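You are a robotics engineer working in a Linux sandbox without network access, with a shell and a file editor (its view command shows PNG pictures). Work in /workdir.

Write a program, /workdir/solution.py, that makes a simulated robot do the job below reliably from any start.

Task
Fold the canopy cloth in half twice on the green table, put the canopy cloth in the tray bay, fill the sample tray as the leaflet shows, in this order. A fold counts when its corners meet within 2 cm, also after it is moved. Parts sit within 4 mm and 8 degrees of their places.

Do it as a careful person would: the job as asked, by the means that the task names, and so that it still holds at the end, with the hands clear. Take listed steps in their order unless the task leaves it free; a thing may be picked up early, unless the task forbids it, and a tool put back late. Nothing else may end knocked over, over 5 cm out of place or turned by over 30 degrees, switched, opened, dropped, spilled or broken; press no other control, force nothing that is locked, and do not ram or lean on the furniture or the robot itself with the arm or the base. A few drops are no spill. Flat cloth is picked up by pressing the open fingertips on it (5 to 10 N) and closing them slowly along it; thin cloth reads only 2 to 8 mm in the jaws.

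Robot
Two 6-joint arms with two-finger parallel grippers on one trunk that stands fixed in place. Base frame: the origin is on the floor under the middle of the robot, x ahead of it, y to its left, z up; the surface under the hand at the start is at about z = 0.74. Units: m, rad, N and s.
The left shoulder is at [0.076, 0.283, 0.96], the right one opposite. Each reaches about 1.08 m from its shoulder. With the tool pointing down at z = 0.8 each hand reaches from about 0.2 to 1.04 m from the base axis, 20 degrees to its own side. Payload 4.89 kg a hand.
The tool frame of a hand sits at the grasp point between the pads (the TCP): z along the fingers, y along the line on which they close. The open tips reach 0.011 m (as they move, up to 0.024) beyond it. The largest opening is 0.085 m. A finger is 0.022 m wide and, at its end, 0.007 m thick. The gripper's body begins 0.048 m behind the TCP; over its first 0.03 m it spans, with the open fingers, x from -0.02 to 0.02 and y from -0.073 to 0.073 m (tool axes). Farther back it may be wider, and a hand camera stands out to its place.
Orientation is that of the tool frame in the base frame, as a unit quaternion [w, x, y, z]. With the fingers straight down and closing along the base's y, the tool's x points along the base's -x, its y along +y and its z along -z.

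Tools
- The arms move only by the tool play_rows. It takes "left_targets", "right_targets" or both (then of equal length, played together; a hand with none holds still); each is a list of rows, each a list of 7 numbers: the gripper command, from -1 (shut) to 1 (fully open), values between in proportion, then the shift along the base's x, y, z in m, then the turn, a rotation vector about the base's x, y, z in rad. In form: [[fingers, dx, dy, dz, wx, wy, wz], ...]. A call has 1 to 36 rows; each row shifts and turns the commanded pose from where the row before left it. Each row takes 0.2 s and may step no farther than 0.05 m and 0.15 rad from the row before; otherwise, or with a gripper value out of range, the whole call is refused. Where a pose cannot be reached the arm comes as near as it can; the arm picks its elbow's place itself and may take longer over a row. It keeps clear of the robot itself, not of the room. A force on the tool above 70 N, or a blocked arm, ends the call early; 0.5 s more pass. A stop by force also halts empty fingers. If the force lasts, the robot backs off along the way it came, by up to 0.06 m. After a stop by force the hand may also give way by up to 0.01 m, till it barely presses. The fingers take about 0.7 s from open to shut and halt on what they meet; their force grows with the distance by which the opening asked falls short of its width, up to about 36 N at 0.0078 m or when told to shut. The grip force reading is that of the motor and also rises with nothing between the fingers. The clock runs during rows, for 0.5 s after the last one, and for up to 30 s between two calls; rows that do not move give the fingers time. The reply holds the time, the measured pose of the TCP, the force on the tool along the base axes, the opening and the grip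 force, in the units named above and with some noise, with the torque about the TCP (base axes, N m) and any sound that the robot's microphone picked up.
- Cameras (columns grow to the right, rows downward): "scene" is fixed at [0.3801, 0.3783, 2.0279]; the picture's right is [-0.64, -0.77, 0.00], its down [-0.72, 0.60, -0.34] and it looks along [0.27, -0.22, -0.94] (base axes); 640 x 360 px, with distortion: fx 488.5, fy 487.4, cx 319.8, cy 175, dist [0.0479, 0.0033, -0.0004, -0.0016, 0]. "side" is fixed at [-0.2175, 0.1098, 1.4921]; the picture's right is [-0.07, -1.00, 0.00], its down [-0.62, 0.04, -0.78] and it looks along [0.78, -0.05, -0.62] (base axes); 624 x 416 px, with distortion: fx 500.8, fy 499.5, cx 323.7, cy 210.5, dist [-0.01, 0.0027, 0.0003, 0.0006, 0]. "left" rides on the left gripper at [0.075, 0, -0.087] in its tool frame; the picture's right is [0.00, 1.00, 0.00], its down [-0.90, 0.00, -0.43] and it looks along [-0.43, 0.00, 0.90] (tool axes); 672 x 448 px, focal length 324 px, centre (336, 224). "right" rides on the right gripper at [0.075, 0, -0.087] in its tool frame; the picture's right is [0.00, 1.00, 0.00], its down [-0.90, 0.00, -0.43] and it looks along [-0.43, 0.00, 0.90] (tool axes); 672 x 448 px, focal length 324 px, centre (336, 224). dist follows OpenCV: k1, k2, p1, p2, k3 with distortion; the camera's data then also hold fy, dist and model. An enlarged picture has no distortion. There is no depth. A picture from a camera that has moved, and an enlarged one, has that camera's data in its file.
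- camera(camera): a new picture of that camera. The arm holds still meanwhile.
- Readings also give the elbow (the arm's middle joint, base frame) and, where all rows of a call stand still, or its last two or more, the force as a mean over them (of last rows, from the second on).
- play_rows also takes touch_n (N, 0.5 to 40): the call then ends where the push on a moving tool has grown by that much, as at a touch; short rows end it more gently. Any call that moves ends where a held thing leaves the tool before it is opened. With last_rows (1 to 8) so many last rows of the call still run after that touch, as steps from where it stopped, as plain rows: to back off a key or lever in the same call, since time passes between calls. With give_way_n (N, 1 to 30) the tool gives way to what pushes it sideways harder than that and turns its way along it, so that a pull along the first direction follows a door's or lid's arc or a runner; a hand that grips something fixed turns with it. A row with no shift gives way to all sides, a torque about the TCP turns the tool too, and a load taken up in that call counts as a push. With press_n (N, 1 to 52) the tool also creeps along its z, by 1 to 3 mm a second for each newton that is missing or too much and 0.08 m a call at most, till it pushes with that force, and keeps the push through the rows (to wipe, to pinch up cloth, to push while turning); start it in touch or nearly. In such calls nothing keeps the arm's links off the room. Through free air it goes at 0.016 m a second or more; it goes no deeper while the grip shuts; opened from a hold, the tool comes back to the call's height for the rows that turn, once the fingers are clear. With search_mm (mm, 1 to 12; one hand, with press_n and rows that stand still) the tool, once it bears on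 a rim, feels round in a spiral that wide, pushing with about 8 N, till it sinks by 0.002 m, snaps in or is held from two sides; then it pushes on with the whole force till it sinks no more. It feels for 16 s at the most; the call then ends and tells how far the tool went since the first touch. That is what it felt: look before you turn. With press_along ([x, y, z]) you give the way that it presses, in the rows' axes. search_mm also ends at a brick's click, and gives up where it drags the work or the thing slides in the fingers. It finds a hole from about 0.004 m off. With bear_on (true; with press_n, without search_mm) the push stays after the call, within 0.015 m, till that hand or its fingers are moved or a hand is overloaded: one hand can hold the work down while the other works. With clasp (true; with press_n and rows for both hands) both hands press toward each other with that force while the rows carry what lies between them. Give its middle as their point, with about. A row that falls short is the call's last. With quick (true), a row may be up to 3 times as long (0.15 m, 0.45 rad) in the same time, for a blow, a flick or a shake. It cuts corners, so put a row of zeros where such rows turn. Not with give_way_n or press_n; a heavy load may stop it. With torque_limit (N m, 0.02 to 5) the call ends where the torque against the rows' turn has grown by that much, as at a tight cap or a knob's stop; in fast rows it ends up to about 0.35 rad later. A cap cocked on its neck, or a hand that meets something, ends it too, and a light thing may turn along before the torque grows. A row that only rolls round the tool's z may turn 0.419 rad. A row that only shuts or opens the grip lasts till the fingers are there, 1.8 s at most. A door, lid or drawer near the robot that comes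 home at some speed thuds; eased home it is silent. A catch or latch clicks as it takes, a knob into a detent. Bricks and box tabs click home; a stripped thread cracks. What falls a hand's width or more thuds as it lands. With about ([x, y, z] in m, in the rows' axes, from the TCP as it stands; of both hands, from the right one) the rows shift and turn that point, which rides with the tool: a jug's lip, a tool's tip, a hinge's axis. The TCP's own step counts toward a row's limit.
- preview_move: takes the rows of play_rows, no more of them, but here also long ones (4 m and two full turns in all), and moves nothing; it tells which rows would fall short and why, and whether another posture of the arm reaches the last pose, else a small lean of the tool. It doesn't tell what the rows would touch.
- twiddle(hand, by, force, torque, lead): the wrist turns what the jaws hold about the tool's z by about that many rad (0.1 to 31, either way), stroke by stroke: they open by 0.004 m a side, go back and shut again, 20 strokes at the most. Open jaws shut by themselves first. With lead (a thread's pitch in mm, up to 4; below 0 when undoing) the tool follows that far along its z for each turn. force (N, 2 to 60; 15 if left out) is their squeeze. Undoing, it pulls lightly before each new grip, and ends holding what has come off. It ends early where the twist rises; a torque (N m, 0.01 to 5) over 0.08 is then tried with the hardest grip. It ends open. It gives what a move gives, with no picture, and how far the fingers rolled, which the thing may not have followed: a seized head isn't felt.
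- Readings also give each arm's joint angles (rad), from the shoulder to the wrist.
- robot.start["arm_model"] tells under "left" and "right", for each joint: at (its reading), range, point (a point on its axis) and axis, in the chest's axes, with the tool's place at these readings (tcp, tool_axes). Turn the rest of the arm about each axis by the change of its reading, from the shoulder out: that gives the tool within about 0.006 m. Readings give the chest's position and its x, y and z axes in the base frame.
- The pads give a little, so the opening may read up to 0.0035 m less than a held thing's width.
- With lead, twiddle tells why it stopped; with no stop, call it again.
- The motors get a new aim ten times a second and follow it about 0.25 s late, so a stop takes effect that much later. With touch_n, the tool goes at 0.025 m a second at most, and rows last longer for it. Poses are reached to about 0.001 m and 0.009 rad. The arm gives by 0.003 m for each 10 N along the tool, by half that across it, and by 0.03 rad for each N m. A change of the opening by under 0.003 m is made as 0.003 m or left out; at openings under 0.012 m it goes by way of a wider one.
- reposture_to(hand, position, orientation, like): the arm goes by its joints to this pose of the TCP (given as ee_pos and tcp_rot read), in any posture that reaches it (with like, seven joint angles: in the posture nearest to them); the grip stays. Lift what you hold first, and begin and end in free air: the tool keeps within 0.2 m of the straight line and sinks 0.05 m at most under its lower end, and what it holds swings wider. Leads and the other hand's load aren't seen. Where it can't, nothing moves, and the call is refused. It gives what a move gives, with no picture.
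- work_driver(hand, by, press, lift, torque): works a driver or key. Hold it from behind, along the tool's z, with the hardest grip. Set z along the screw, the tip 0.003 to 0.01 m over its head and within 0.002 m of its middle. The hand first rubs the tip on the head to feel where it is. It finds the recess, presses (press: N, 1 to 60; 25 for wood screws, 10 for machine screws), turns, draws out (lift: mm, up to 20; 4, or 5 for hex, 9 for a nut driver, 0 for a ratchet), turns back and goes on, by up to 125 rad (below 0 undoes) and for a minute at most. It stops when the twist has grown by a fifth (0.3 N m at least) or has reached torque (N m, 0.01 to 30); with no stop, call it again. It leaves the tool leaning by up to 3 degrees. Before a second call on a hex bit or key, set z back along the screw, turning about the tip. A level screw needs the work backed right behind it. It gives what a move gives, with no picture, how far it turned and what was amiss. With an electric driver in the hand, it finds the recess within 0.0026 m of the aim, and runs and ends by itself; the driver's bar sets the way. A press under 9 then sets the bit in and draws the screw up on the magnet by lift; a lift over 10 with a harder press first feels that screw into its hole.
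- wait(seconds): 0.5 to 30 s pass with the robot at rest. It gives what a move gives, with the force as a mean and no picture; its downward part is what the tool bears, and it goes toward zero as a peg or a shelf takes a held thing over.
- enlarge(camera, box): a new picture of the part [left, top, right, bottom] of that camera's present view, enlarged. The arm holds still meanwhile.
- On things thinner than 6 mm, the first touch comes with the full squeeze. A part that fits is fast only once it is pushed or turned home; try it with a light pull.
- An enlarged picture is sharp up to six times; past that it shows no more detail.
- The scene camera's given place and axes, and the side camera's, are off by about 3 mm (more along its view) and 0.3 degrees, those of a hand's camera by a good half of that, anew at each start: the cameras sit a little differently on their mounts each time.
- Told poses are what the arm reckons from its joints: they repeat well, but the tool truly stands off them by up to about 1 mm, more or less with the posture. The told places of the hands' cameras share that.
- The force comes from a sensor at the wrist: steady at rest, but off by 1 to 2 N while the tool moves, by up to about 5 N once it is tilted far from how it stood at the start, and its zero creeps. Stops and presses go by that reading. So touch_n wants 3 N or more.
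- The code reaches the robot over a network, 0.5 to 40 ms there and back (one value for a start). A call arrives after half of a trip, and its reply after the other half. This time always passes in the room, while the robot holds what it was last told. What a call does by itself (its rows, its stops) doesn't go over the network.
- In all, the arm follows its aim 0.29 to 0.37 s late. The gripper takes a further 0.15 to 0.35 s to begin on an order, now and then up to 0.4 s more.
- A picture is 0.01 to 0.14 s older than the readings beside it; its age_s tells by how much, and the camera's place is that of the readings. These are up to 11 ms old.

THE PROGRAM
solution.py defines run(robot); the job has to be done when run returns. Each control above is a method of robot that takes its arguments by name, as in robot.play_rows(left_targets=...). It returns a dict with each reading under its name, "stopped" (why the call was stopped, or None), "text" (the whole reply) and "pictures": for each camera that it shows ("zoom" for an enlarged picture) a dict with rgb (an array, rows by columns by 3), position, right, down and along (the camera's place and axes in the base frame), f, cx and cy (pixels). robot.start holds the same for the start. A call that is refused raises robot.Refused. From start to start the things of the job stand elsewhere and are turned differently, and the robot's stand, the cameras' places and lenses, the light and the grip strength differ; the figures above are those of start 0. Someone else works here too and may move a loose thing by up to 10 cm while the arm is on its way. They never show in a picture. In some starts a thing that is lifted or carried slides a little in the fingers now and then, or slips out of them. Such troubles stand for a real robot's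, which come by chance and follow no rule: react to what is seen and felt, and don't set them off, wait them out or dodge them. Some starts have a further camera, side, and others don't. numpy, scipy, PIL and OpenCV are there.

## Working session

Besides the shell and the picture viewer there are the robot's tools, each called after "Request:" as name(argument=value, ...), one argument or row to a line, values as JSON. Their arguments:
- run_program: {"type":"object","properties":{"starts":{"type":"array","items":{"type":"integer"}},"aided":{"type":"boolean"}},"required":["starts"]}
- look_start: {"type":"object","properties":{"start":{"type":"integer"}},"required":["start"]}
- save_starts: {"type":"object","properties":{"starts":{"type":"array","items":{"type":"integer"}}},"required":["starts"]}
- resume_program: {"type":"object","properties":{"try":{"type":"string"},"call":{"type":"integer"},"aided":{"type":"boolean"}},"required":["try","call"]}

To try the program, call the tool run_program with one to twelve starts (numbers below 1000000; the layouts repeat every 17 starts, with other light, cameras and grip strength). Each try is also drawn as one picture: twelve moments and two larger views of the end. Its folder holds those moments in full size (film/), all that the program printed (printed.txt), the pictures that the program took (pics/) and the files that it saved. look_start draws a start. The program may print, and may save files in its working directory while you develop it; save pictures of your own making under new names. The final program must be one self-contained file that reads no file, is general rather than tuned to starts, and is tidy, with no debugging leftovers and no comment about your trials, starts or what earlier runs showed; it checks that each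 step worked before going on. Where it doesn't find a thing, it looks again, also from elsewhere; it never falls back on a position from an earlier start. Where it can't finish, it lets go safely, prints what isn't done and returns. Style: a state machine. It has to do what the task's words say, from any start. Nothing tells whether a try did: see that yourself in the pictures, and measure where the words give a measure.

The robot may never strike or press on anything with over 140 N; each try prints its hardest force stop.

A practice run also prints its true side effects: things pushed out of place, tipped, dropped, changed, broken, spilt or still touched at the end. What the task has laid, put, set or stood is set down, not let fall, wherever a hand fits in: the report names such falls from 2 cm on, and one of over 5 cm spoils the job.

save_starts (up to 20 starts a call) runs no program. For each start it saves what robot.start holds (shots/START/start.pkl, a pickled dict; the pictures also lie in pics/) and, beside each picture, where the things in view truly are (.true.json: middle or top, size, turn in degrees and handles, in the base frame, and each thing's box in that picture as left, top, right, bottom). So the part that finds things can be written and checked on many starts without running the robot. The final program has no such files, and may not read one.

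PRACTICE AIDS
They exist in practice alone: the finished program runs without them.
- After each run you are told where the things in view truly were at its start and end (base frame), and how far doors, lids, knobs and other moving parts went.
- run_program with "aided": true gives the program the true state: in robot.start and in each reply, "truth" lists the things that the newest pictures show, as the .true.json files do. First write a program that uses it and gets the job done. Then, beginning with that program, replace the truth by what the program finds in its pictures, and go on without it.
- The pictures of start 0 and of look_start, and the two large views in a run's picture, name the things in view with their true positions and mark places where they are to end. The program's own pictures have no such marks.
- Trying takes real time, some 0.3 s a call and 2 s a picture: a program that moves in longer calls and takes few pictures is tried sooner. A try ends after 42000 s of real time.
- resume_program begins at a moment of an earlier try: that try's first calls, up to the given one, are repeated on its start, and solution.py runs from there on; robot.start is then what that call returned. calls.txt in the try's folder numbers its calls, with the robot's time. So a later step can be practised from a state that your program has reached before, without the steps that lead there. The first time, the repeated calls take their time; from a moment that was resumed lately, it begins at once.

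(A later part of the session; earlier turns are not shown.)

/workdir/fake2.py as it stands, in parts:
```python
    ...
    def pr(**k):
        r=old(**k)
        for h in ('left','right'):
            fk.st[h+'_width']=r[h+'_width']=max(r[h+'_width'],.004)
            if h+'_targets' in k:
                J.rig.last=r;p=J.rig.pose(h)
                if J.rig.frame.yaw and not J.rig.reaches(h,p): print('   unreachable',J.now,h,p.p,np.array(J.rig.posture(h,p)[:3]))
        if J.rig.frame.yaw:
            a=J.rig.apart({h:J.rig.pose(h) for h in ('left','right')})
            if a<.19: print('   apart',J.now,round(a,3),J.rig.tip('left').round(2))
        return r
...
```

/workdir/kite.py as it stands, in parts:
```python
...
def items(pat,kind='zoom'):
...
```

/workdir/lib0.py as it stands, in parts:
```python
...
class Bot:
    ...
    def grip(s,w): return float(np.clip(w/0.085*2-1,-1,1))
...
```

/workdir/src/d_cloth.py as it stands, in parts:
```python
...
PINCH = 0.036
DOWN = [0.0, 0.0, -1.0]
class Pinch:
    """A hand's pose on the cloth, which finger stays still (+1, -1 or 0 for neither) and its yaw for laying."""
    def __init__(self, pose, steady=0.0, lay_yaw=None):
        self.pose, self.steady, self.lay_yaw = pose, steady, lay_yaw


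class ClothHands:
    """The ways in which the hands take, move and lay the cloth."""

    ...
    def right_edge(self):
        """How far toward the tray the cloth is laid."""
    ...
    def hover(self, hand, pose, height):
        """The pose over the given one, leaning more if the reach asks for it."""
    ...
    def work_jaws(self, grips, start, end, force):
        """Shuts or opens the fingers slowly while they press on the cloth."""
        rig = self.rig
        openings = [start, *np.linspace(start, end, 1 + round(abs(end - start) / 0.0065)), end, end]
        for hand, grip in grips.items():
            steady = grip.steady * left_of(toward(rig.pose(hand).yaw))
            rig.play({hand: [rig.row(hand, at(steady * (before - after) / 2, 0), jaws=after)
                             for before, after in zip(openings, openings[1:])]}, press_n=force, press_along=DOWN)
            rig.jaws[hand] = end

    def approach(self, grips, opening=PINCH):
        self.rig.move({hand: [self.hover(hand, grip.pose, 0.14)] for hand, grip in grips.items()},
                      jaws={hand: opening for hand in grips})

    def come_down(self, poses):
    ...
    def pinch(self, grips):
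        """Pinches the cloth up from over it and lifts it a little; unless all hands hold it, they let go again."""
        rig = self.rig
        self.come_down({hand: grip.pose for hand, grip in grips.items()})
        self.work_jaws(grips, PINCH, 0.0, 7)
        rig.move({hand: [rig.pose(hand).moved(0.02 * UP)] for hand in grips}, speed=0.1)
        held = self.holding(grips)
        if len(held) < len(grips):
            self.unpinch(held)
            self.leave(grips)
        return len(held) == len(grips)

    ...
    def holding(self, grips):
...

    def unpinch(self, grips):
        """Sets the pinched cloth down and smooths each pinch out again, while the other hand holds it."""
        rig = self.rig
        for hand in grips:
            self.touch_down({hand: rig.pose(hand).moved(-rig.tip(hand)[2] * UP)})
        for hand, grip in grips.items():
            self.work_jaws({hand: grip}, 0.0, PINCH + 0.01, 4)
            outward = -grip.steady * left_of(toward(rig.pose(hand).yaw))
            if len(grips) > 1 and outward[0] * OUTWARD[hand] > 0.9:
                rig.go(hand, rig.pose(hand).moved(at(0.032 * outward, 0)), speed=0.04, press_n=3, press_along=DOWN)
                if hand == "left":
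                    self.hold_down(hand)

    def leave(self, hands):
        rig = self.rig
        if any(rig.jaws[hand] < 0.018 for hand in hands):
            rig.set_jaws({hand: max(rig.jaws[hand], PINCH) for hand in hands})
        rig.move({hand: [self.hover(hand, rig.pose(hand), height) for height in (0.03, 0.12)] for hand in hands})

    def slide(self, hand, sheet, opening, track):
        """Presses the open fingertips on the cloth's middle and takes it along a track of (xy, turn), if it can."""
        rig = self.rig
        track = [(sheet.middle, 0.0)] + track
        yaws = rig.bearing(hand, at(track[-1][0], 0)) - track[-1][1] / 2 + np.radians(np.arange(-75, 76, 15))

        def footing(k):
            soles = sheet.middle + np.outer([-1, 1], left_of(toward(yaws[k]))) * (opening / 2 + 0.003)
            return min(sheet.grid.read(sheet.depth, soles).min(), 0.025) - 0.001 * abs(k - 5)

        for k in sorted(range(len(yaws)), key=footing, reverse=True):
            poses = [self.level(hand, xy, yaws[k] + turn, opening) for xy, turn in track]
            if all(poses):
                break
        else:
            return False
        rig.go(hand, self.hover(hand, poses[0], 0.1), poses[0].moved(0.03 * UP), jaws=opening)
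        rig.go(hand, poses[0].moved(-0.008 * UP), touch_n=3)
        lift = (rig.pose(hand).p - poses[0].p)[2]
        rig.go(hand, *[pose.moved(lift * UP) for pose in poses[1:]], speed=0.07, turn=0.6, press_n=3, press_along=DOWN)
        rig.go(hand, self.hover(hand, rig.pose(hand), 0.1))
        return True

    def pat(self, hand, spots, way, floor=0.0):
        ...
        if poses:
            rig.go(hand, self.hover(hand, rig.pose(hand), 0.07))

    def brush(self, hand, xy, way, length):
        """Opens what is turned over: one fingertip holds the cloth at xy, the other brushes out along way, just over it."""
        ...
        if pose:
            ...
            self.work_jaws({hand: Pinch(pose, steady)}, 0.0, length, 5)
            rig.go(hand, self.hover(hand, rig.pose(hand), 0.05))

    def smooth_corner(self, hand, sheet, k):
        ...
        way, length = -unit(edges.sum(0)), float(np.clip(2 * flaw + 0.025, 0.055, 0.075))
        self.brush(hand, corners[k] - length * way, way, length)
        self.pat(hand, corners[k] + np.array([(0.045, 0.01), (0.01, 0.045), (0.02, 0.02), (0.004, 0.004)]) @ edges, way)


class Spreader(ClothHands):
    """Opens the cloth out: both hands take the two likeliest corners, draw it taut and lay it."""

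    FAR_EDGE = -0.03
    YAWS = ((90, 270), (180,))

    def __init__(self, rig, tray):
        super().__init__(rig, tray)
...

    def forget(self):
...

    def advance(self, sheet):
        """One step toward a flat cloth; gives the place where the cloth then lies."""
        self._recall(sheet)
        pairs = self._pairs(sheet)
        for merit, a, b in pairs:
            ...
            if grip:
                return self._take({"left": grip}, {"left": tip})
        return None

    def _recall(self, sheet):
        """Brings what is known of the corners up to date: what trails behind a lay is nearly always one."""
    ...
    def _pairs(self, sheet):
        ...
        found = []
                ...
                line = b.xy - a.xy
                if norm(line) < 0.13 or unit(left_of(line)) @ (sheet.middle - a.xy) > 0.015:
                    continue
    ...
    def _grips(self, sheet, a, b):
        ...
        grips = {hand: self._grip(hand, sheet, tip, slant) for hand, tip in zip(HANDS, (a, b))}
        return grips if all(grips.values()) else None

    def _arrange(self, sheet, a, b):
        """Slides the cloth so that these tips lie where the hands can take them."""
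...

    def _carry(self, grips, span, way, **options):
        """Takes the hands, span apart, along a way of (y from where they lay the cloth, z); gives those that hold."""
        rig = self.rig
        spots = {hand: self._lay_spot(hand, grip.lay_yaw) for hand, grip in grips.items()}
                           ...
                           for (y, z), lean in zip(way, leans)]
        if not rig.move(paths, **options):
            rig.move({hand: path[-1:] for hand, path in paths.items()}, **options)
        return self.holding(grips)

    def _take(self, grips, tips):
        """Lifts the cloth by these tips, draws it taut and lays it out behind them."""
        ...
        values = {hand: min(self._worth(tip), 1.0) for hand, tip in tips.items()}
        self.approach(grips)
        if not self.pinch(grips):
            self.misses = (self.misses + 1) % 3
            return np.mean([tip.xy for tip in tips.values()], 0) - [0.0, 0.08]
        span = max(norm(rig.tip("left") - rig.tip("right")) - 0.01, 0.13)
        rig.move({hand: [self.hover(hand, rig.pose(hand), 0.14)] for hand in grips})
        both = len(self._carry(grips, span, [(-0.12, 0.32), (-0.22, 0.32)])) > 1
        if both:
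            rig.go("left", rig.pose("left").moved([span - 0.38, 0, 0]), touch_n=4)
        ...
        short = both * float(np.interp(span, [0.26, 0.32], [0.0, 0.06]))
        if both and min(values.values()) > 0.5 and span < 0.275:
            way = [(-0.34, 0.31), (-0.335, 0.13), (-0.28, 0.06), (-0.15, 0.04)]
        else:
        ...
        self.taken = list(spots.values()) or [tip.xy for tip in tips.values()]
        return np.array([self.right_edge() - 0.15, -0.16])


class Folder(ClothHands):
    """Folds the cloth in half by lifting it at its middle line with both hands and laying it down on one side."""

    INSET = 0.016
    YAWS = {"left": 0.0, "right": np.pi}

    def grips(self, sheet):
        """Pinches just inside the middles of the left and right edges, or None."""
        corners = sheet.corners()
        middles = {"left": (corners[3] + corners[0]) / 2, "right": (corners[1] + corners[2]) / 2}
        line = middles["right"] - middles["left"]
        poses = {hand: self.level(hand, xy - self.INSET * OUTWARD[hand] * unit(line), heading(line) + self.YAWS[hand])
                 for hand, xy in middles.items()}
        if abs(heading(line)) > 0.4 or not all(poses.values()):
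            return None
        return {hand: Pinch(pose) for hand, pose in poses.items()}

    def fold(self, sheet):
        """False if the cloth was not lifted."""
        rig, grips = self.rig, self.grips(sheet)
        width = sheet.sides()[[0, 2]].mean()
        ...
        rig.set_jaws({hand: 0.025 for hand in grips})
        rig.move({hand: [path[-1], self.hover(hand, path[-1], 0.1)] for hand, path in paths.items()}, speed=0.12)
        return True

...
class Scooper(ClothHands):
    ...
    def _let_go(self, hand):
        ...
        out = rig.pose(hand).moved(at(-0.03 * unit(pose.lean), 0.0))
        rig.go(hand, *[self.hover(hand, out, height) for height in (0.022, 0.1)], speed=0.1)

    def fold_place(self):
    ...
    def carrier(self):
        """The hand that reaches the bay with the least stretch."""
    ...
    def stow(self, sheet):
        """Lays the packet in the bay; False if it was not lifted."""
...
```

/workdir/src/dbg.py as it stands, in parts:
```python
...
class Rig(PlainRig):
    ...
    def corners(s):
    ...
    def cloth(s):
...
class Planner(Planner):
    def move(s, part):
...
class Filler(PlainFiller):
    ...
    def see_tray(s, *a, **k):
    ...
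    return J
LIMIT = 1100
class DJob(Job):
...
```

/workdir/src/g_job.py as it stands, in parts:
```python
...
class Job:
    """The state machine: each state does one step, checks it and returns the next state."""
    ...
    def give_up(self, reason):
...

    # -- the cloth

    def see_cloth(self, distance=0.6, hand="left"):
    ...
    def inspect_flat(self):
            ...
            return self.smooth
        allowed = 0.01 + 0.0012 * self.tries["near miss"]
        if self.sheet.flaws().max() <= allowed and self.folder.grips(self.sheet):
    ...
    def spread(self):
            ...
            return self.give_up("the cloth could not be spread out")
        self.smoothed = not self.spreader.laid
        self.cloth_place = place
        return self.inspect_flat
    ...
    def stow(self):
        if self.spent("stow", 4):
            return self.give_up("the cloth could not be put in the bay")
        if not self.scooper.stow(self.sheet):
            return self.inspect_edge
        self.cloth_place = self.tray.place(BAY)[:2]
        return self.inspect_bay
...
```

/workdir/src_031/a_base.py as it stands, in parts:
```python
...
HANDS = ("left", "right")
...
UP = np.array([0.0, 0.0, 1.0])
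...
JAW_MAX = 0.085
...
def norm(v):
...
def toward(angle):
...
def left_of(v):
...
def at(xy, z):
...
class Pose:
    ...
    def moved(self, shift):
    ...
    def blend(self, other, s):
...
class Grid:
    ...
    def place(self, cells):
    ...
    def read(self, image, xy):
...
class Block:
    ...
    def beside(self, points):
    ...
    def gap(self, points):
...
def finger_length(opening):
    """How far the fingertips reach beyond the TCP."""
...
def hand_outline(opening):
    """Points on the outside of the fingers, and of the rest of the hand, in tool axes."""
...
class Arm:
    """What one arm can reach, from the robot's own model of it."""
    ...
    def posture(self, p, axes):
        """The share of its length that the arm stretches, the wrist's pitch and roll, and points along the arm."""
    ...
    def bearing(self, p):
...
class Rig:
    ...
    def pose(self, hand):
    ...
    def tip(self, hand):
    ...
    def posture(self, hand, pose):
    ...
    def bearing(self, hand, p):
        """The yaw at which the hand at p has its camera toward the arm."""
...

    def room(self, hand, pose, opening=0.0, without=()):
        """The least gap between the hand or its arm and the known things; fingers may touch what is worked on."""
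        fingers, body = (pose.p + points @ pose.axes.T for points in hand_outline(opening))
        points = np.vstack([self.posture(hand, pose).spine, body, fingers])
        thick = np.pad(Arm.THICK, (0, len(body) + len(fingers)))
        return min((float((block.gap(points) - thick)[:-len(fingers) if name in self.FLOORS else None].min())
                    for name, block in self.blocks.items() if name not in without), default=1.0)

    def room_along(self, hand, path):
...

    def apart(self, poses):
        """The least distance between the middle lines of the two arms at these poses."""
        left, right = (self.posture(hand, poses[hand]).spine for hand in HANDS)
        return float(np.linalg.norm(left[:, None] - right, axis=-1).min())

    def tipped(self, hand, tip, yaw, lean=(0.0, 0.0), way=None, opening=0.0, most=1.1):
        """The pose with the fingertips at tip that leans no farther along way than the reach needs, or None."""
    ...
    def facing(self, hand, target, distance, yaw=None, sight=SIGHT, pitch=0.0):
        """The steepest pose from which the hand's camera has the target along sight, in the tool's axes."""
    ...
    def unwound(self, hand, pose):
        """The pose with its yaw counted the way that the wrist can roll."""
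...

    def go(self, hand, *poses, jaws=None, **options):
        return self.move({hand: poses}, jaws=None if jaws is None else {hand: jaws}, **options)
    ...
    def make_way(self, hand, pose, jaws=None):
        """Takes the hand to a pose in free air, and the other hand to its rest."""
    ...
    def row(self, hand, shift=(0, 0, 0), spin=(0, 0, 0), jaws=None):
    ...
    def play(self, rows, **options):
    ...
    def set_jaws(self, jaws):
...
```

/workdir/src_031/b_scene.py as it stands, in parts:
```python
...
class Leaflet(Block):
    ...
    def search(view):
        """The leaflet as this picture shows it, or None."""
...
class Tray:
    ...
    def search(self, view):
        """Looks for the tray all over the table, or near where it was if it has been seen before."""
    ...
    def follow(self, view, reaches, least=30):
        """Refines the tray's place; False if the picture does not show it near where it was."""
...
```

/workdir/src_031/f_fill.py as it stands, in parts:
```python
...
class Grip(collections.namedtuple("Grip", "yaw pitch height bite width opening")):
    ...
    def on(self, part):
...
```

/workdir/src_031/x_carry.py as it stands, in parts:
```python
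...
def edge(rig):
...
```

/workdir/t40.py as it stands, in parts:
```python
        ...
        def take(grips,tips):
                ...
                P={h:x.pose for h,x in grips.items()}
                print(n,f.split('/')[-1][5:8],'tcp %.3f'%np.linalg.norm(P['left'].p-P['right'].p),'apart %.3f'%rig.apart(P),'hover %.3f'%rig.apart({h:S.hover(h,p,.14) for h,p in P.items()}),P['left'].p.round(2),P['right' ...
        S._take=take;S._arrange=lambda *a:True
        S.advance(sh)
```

```bash
cd /workdir; python3 - <<'E'
def sub(p,*pairs):
    s=open(p).read()
    for a,b in zip(pairs[::2],pairs[1::2]):
        assert s.count(a)==1,(p,a,s.count(a)); s=s.replace(a,b)
    open(p,'w').write(s)
sub('src/a_base.py','''    def room(self, hand, pose, opening=0.0, without=()):
        """The least gap between the hand or its arm and the known things; fingers may touch what is worked on."""
        fingers, body = (pose.p + points @ pose.axes.T for points in hand_outline(opening))
        points = np.vstack([self.posture(hand, pose).spine, body, fingers])
        thick = np.pad(Arm.THICK, (0, len(body) + len(fingers)))
        return min((float((block.gap(points) - thick)[:-len(fingers) if name in self.FLOORS else None].min())
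                    for name, block in self.blocks.items() if name not in without), default=1.0)
''','''    def balls(self, hand, pose, opening):
        """Middles and radii of balls that stand for the arm, the hand and, last, the fingers."""
        fingers, body = (pose.p + points @ pose.axes.T for points in hand_outline(opening))
        return np.vstack([self.posture(hand, pose).spine, body, fingers]), np.pad(Arm.THICK, (0, len(body) + len(fingers)))

    def room(self, hand, pose, opening=0.0, without=()):
        """The least gap between the hand or its arm and the known things; fingers may touch what is worked on."""
        (points, thick), fingers = self.balls(hand, pose, opening), len(hand_outline(opening)[0])
        return min((float((block.gap(points) - thick)[:-fingers if name in self.FLOORS else None].min())
                    for name, block in self.blocks.items() if name not in without), default=1.0)
''','''    def apart(self, poses):
        """The least distance between the middle lines of the two arms at these poses."""
        left, right = (self.posture(hand, poses[hand]).spine for hand in HANDS)
        return float(np.linalg.norm(left[:, None] - right, axis=-1).min())
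''','''    def apart(self, poses, opening=0.0):
        """The least gap between the two arms at these poses."""
        (left, thick), (right, _) = (self.balls(hand, poses[hand], opening) for hand in HANDS)
        return float((np.linalg.norm(left[:, None] - right, axis=-1) - thick[:, None] - thick).min())
''','''    def go(self, hand''','''    def insist(self, paths, **options):
        """A move that goes on to its last poses if it was stopped only because something left a hand."""
        if not self.move(paths, **options) and "left the tool" in self.last["text"]:
            self.move({hand: path[-1:] for hand, path in paths.items()}, **options)

    def go(self, hand''')
sub('src/d_cloth.py','''            rig.play({hand: [rig.row(hand, at(steady * (before - after) / 2, 0), jaws=after)
                             for before, after in zip(openings, openings[1:])]}, press_n=force, press_along=DOWN)
            rig.jaws[hand] = end
''','''            rows = [rig.row(hand, at(steady * (before - after) / 2, 0), jaws=after) for before, after in zip(openings, openings[1:])]
            rig.jaws[hand] = end
            if not rig.play({hand: rows}, press_n=force, press_along=DOWN):
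                rig.set_jaws({hand: end})
''','''    def unpinch(self, grips):
        """Sets the pinched cloth down and smooths each pinch out again, while the other hand holds it."""
''','''    def unpinch(self, grips, stroke=False):
        """Sets the pinched cloth down and opens each pinch out again; with stroke, on to the cloth's edge."""
''','''            if len(grips) > 1 and outward[0]''','''            if stroke and len(grips) > 1 and outward[0]''',
'''    def leave(self, hands):
        rig = self.rig
        if any(rig.jaws[hand] < 0.018 for hand in hands):
            rig.set_jaws({hand: max(rig.jaws[hand], PINCH) for hand in hands})
        rig.move({hand: [self.hover(hand, rig.pose(hand), height) for height in (0.03, 0.12)] for hand in hands})
''','''    def rise(self, hands, height):
        self.rig.insist({hand: [self.hover(hand, self.rig.pose(hand), z) for z in (0.03, height)] for hand in hands})

    def leave(self, hands):
        rig = self.rig
        if any(rig.jaws[hand] < 0.018 for hand in hands):
            rig.set_jaws({hand: max(rig.jaws[hand], PINCH) for hand in hands})
        self.rise(hands, 0.12)
''','''        rig.go(hand, self.hover(hand, rig.pose(hand), 0.1))
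        return True
''','''        self.rise([hand], 0.1)
        return True
''','''            rig.go(hand, self.hover(hand, rig.pose(hand), 0.07))
''','''            self.rise([hand], 0.07)
''','''            rig.go(hand, self.hover(hand, rig.pose(hand), 0.05))
''','''            self.rise([hand], 0.05)
''','''        self.brush(hand, corners[k] - length * way, way, length)
''','''        if flaw > 0.007:
            self.brush(hand, corners[k] - length * way, way, length)
''','''norm(line) < 0.13 or''','''norm(line) < 0.15 or''',
'''        return grips if all(grips.values()) else None

    def _arrange''','''        return grips if all(grips.values()) and self._gap(grips) > 0.015 else None

    def _gap(self, grips):
        """The least gap between the arms, from these pinches till the cloth hangs before the robot."""
        rig = self.rig
        shut = {hand: grip.shut() for hand, grip in grips.items()}
        ends = self._paths(grips, self._slack_span(shut), self.LIFT)
        ways = {hand: [rig.unwound(hand, pose) for pose in (self.hover(hand, shut[hand], 0.14), ends[hand][0])] for hand in grips}
        return min(rig.apart({hand: grip.pose for hand, grip in grips.items()}, PINCH), rig.apart(shut),
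                   *(rig.apart({hand: a.blend(b, s) for hand, (a, b) in ways.items()}) for s in np.linspace(0, 1, 6)))

    @staticmethod
    def _slack_span(poses):
        tips = [pose.p + finger_length(0.0) * pose.axes[:, 2] for pose in poses.values()]
        return max(norm(tips[0] - tips[-1]) - 0.01, 0.145)

    def _arrange''',
'''        self.pose, self.steady, self.lay_yaw = pose, steady, lay_yaw
''','''        self.pose, self.steady, self.lay_yaw = pose, steady, lay_yaw

    def shut(self):
        return self.pose.moved(at(self.steady * PINCH / 2 * left_of(toward(self.pose.yaw)), 0))
''','''    YAWS = ((90, 270), (180,))
''','''    YAWS = ((90, 270), (180,))
    LIFT = [(-0.12, 0.32), (-0.22, 0.32)]
''','''    def _carry(self, grips, span, way, **options):
        """Takes the hands, span apart, along a way of (y from where they lay the cloth, z); gives those that hold."""
''','''    def _paths(self, grips, span, way):
        """The poses of the hands, span apart, along a way of (y from where they lay the cloth, z)."""
''','''        if not rig.move(paths, **options):
            rig.move({hand: path[-1:] for hand, path in paths.items()}, **options)
        return self.holding(grips)
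''','''        return paths

    def _carry(self, grips, span, way, **options):
        """Takes the hands along such a way; gives those that still hold the cloth."""
        self.rig.insist(self._paths(grips, span, way), **options)
        return self.holding(grips)
''','''            self.misses = (self.misses + 1) % 3
''','''            self.misses = (self.misses + 1) % 3
            self.taken = self.taken if self.misses else [tip.xy for tip in tips.values()]
''','''        span = max(norm(rig.tip("left") - rig.tip("right")) - 0.01, 0.13)
        rig.move({hand: [self.hover(hand, rig.pose(hand), 0.14)] for hand in grips})
        both = len(self._carry(grips, span, [(-0.12, 0.32), (-0.22, 0.32)])) > 1
''','''        span = self._slack_span({hand: rig.pose(hand) for hand in grips})
        self.rise(grips, 0.14)
        both = len(self._carry(grips, span, self.LIFT)) > 1
''','''        if both and min(values.values()) > 0.5 and span < 0.275:
''','''        by_edge = both and min(values.values()) > 0.5 and span < 0.275
        if by_edge:
''','''        self.unpinch(held)
        self.leave(grips)
        self.slides''','''        self.unpinch(held, stroke=by_edge)
        self.leave(grips)
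        self.slides''','''        self.approach(grips)
        if not self.pinch(grips):
            self.misses''','''        self.approach(grips)
        if not self.pinch(grips):
            self.misses''',
'''        return np.array([self.right_edge() - 0.15, -0.16])
''','''        return np.array([self.right_edge() - 0.15, -0.16])

    def fetch(self, sheet):
        """Takes the cloth by its middle from wherever it lies and lays it on the free table; gives that place."""
        rig, x = self.rig, self.right_edge() - 0.11
        spot = sheet.grid.place(np.unravel_index(sheet.depth.argmax(), sheet.depth.shape)[::-1])
        for hand in HANDS:
            poses = [rig.tipped(hand, p, rig.bearing(hand, p), opening=PINCH, most=0.6)
                     for p in (at(spot, -0.004), np.array([x, -0.22, 0.3]), np.array([x, -0.2, 0.17]), np.array([x, -0.08, 0.03]))]
            if all(poses) and rig.room(hand, poses[0].moved(0.03 * UP), PINCH) > 0.002:
                rig.make_way(hand, self.hover(hand, poses[0], 0.2), PINCH)
                rig.go(hand, poses[0].moved(0.07 * UP))
                rig.go(hand, poses[0], touch_n=4)
                grips = {hand: Pinch(poses[0])}
                self.work_jaws(grips, PINCH, 0.0, 8)
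                self.rise(grips, 0.3)
                rig.insist({hand: poses[1:]}, speed=0.14)
                self.unpinch(self.holding(grips))
                self.leave(grips)
                self.forget()
                return np.array([x, -0.15])
        return None
''','''        rig.move({hand: [path[-1], self.hover(hand, path[-1], 0.1)] for hand, path in paths.items()}, speed=0.12)
''','''        rig.insist({hand: [path[-1], self.hover(hand, path[-1], 0.1)] for hand, path in paths.items()}, speed=0.12)
''','''        rig.go(hand, *[self.hover(hand, out, height) for height in (0.022, 0.1)], speed=0.1)
''','''        rig.insist({hand: [self.hover(hand, out, height) for height in (0.022, 0.1)]}, speed=0.1)
''','''        self.rig.move({hand: [self.hover(hand, grip.pose, 0.14)] for hand, grip in grips.items()},
                      jaws={hand: opening for hand in grips})
''','''        self.rig.move({hand: [self.hover(hand, grip.pose, 0.14)] for hand, grip in grips.items()},
                      jaws={hand: PINCH for hand in grips})
''','''def approach(self, grips, opening=PINCH)''','''def approach(self, grips)''',
'''        self._recall(sheet)
        pairs''','''        if (self.tray.block().beside(sheet.outline) < -0.03).any():
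            return self.fetch(sheet)
        self._recall(sheet)
        pairs''','''                return self._take({"left": grip}, {"left": tip})
        return None
''','''                return self._take({"left": grip}, {"left": tip})
        return self.fetch(sheet)
''')
sub('src/g_job.py','''        self.smoothed = not self.spreader.laid
''','''        self.smoothed &= not self.spreader.laid
''','''allowed = 0.01 + 0.0012''','''allowed = 0.012 + 0.0012''',
'''            return self.give_up("the cloth could not be put in the bay")
''','''            return self.give_up("the cloth could not be put in the bay")
        if not self.see_tray(self.scooper.carrier()):
            return self.give_up("the sample tray was not found again")
''','''    # -- the cloth
''','''    def see_tray(self, hand):
        """Brings the tray's place up to date, from farther off if need be; False if it is not found."""
        rig = self.rig
        for distance in (0.35, 0.6):
            rig.make_way(hand, rig.facing(hand, self.tray.place([0.0, -0.06]), distance), JAW_MAX)
            view = rig.view(hand)
            if self.tray.follow(view, (0.008, 0.004, 0.002)) or self.tray.search(view):
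                rig.blocks["tray"] = self.tray.block()
                return True
        return False

    # -- the cloth
''')
E
cat > src/x_exp.py <<'E'
def run(robot):
    DJob(robot).run(stop=('survey',))
E
sed -i 's/^LIMIT = 1100/LIMIT = 1000/' src/dbg.py
./build.sh a_base.py b_scene.py c_sheet.py d_cloth.py e_parts.py f_fill.py g_job.py dbg.py x_exp.py
sed -i "s/'apart %.3f'%rig.apart(P),'hover %.3f'%rig.apart({h:S.hover(h,p,.14) for h,p in P.items()})/'apart %.3f'%rig.apart(P,.036),'gap %.3f'%S._gap(grips)/; s/S._take=take;S._arrange=lambda \*a:True/S._take=take;S._arrange=lambda *a:print(n,'slide') or True/" t40.py; python3 t40.py; sed -i 's/if a<.19/if a<.03/' fake2.py; python3 fake2.py 6 9 5
```

```text
204 024 tcp 0.217 apart 0.114 gap 0.081 [-0.12 -0.11  0.02] [0.03 0.04 0.02] [-0.56 -0.07]
204 slide
204 slide
204 slide
205 024 tcp 0.235 apart 0.129 gap 0.098 [-0.19 -0.14  0.02] [ 0.03 -0.07  0.02] [-0.39 -0.2 ]
205 slide
205 051 tcp 0.213 apart 0.108 gap 0.079 [-0.16 -0.07  0.02] [ 0.05 -0.03  0.02] [-0.32  0.04]
205 072 tcp 0.243 apart 0.137 gap 0.096 [-0.17 -0.04  0.02] [ 0.07 -0.04  0.02] [-0.24 -0.01]
206 slide
206 slide
206 051 tcp 0.142 apart 0.033 gap 0.015 [-0.13 -0.03  0.02] [ 0.01 -0.04  0.02] [-0.15  0.41]
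206 073 tcp 0.227 apart 0.103 gap 0.066 [-0.2  -0.04  0.02] [ 0.03 -0.04  0.02] [-0.07  0.39]
207 024 tcp 0.225 apart 0.118 gap 0.076 [-0.11 -0.21  0.02] [ 0.02 -0.03  0.02] [-0.52 -0.05]
207 slide
207 051 tcp 0.190 apart 0.102 gap 0.058 [-0.14 -0.05  0.02] [ 0.05 -0.04  0.02] [-0.32  0.04]
207 072 tcp 0.244 apart 0.107 gap 0.084 [-0.17 -0.04  0.02] [ 0.08 -0.07  0.02] [-0.2   0.02]
208 slide
208 029 tcp 0.205 apart 0.107 gap 0.065 [-0.14 -0.09  0.02] [ 0.07 -0.1   0.02] [-0.4  -0.04]
208 slide
208 slide
209 slide
209 030 tcp 0.131 apart 0.060 gap 0.034 [-0.08 -0.08  0.02] [ 0.06 -0.08  0.02] [-0.55  0.23]
209 051 tcp 0.257 apart 0.153 gap 0.121 [-0.14 -0.16  0.02] [ 0.09 -0.06  0.02] [-0.33 -0.15]
209 057 tcp 0.204 apart 0.098 gap 0.076 [-0.13 -0.06  0.02] [ 0.08 -0.06  0.02] [-0.36 -0.01]
210 slide
210 slide
210 slide
210 slide
213 024 tcp 0.120 apart 0.050 gap 0.035 [-0.1   0.    0.02] [0.02 0.   0.02] [-0.51  0.23]
213 045 tcp 0.177 apart 0.058 gap 0.037 [-0.09 -0.04  0.02] [ 0.09 -0.04  0.02] [-0.16 -0.01]
213 051 tcp 0.231 apart 0.094 gap 0.068 [-0.16 -0.05  0.02] [ 0.07 -0.08  0.02] [-0.23  0.07]
213 072 tcp 0.248 apart 0.139 gap 0.100 [-0.17 -0.05  0.02] [ 0.08 -0.04  0.02] [-0.2  -0.02]
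215 slide
215 slide
215 slide
215 057 tcp 0.230 apart 0.081 gap 0.056 [-0.15 -0.22  0.02] [-0.01 -0.04  0.02] [-0.28  0.62]
216 slide
216 slide
216 051 tcp 0.209 apart 0.058 gap 0.043 [-0.19 -0.08  0.02] [ 0.01 -0.01  0.02] [-0.07  0.47]
216 073 tcp 0.215 apart 0.086 gap 0.051 [-0.2  -0.03  0.02] [ 0.02 -0.04  0.02] [0.01 0.32]
217 slide
217 slide
217 slide
217 061 tcp 0.123 apart 0.033 gap 0.023 [-0.11 -0.06  0.02] [ 0.02 -0.09  0.02] [-0.19  0.05]
219 024 tcp 0.134 apart 0.060 gap 0.051 [-0.15 -0.2   0.02] [-0.03 -0.16  0.02] [-0.79  0.13]
219 slide
219 051 tcp 0.196 apart 0.113 gap 0.068 [-0.15 -0.04  0.02] [ 0.04 -0.04  0.02] [-0.35 -0.07]
219 slide
start 6
0.66 s 0.66 s 0.98/18 i 0.99/3 fold_once 0.49 e 0.49 fold_again 0.25 e 0.24 stow 0.25
254 s 166 calls {'tray': [0.12, -0.31]}
start 9
   unreachable spread right [ 0.042 -0.067  0.038] [0.98  2.063 0.302]
   unreachable spread right [ 0.042 -0.067  0.03 ] [0.98  2.075 0.302]
0.66 P2 0.66 s 0.98/18 i 0.99/2 fold_once 0.50 e 0.49 fold_again 0.25 e 0.24 stow 0.25
273 s 174 calls {'tray': [0.12, -0.3]}
start 5
0.66 P2 0.66 s 0.98/19 i 0.99/3 fold_once 0.49 e 0.49 fold_again 0.25 e 0.24 stow 0.25
270 s 174 calls {'tray': [0.12, -0.31]}
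```

```bash
cd /workdir
rm -rf src_037; cp -r src src_037
```

```text
(no output)
```

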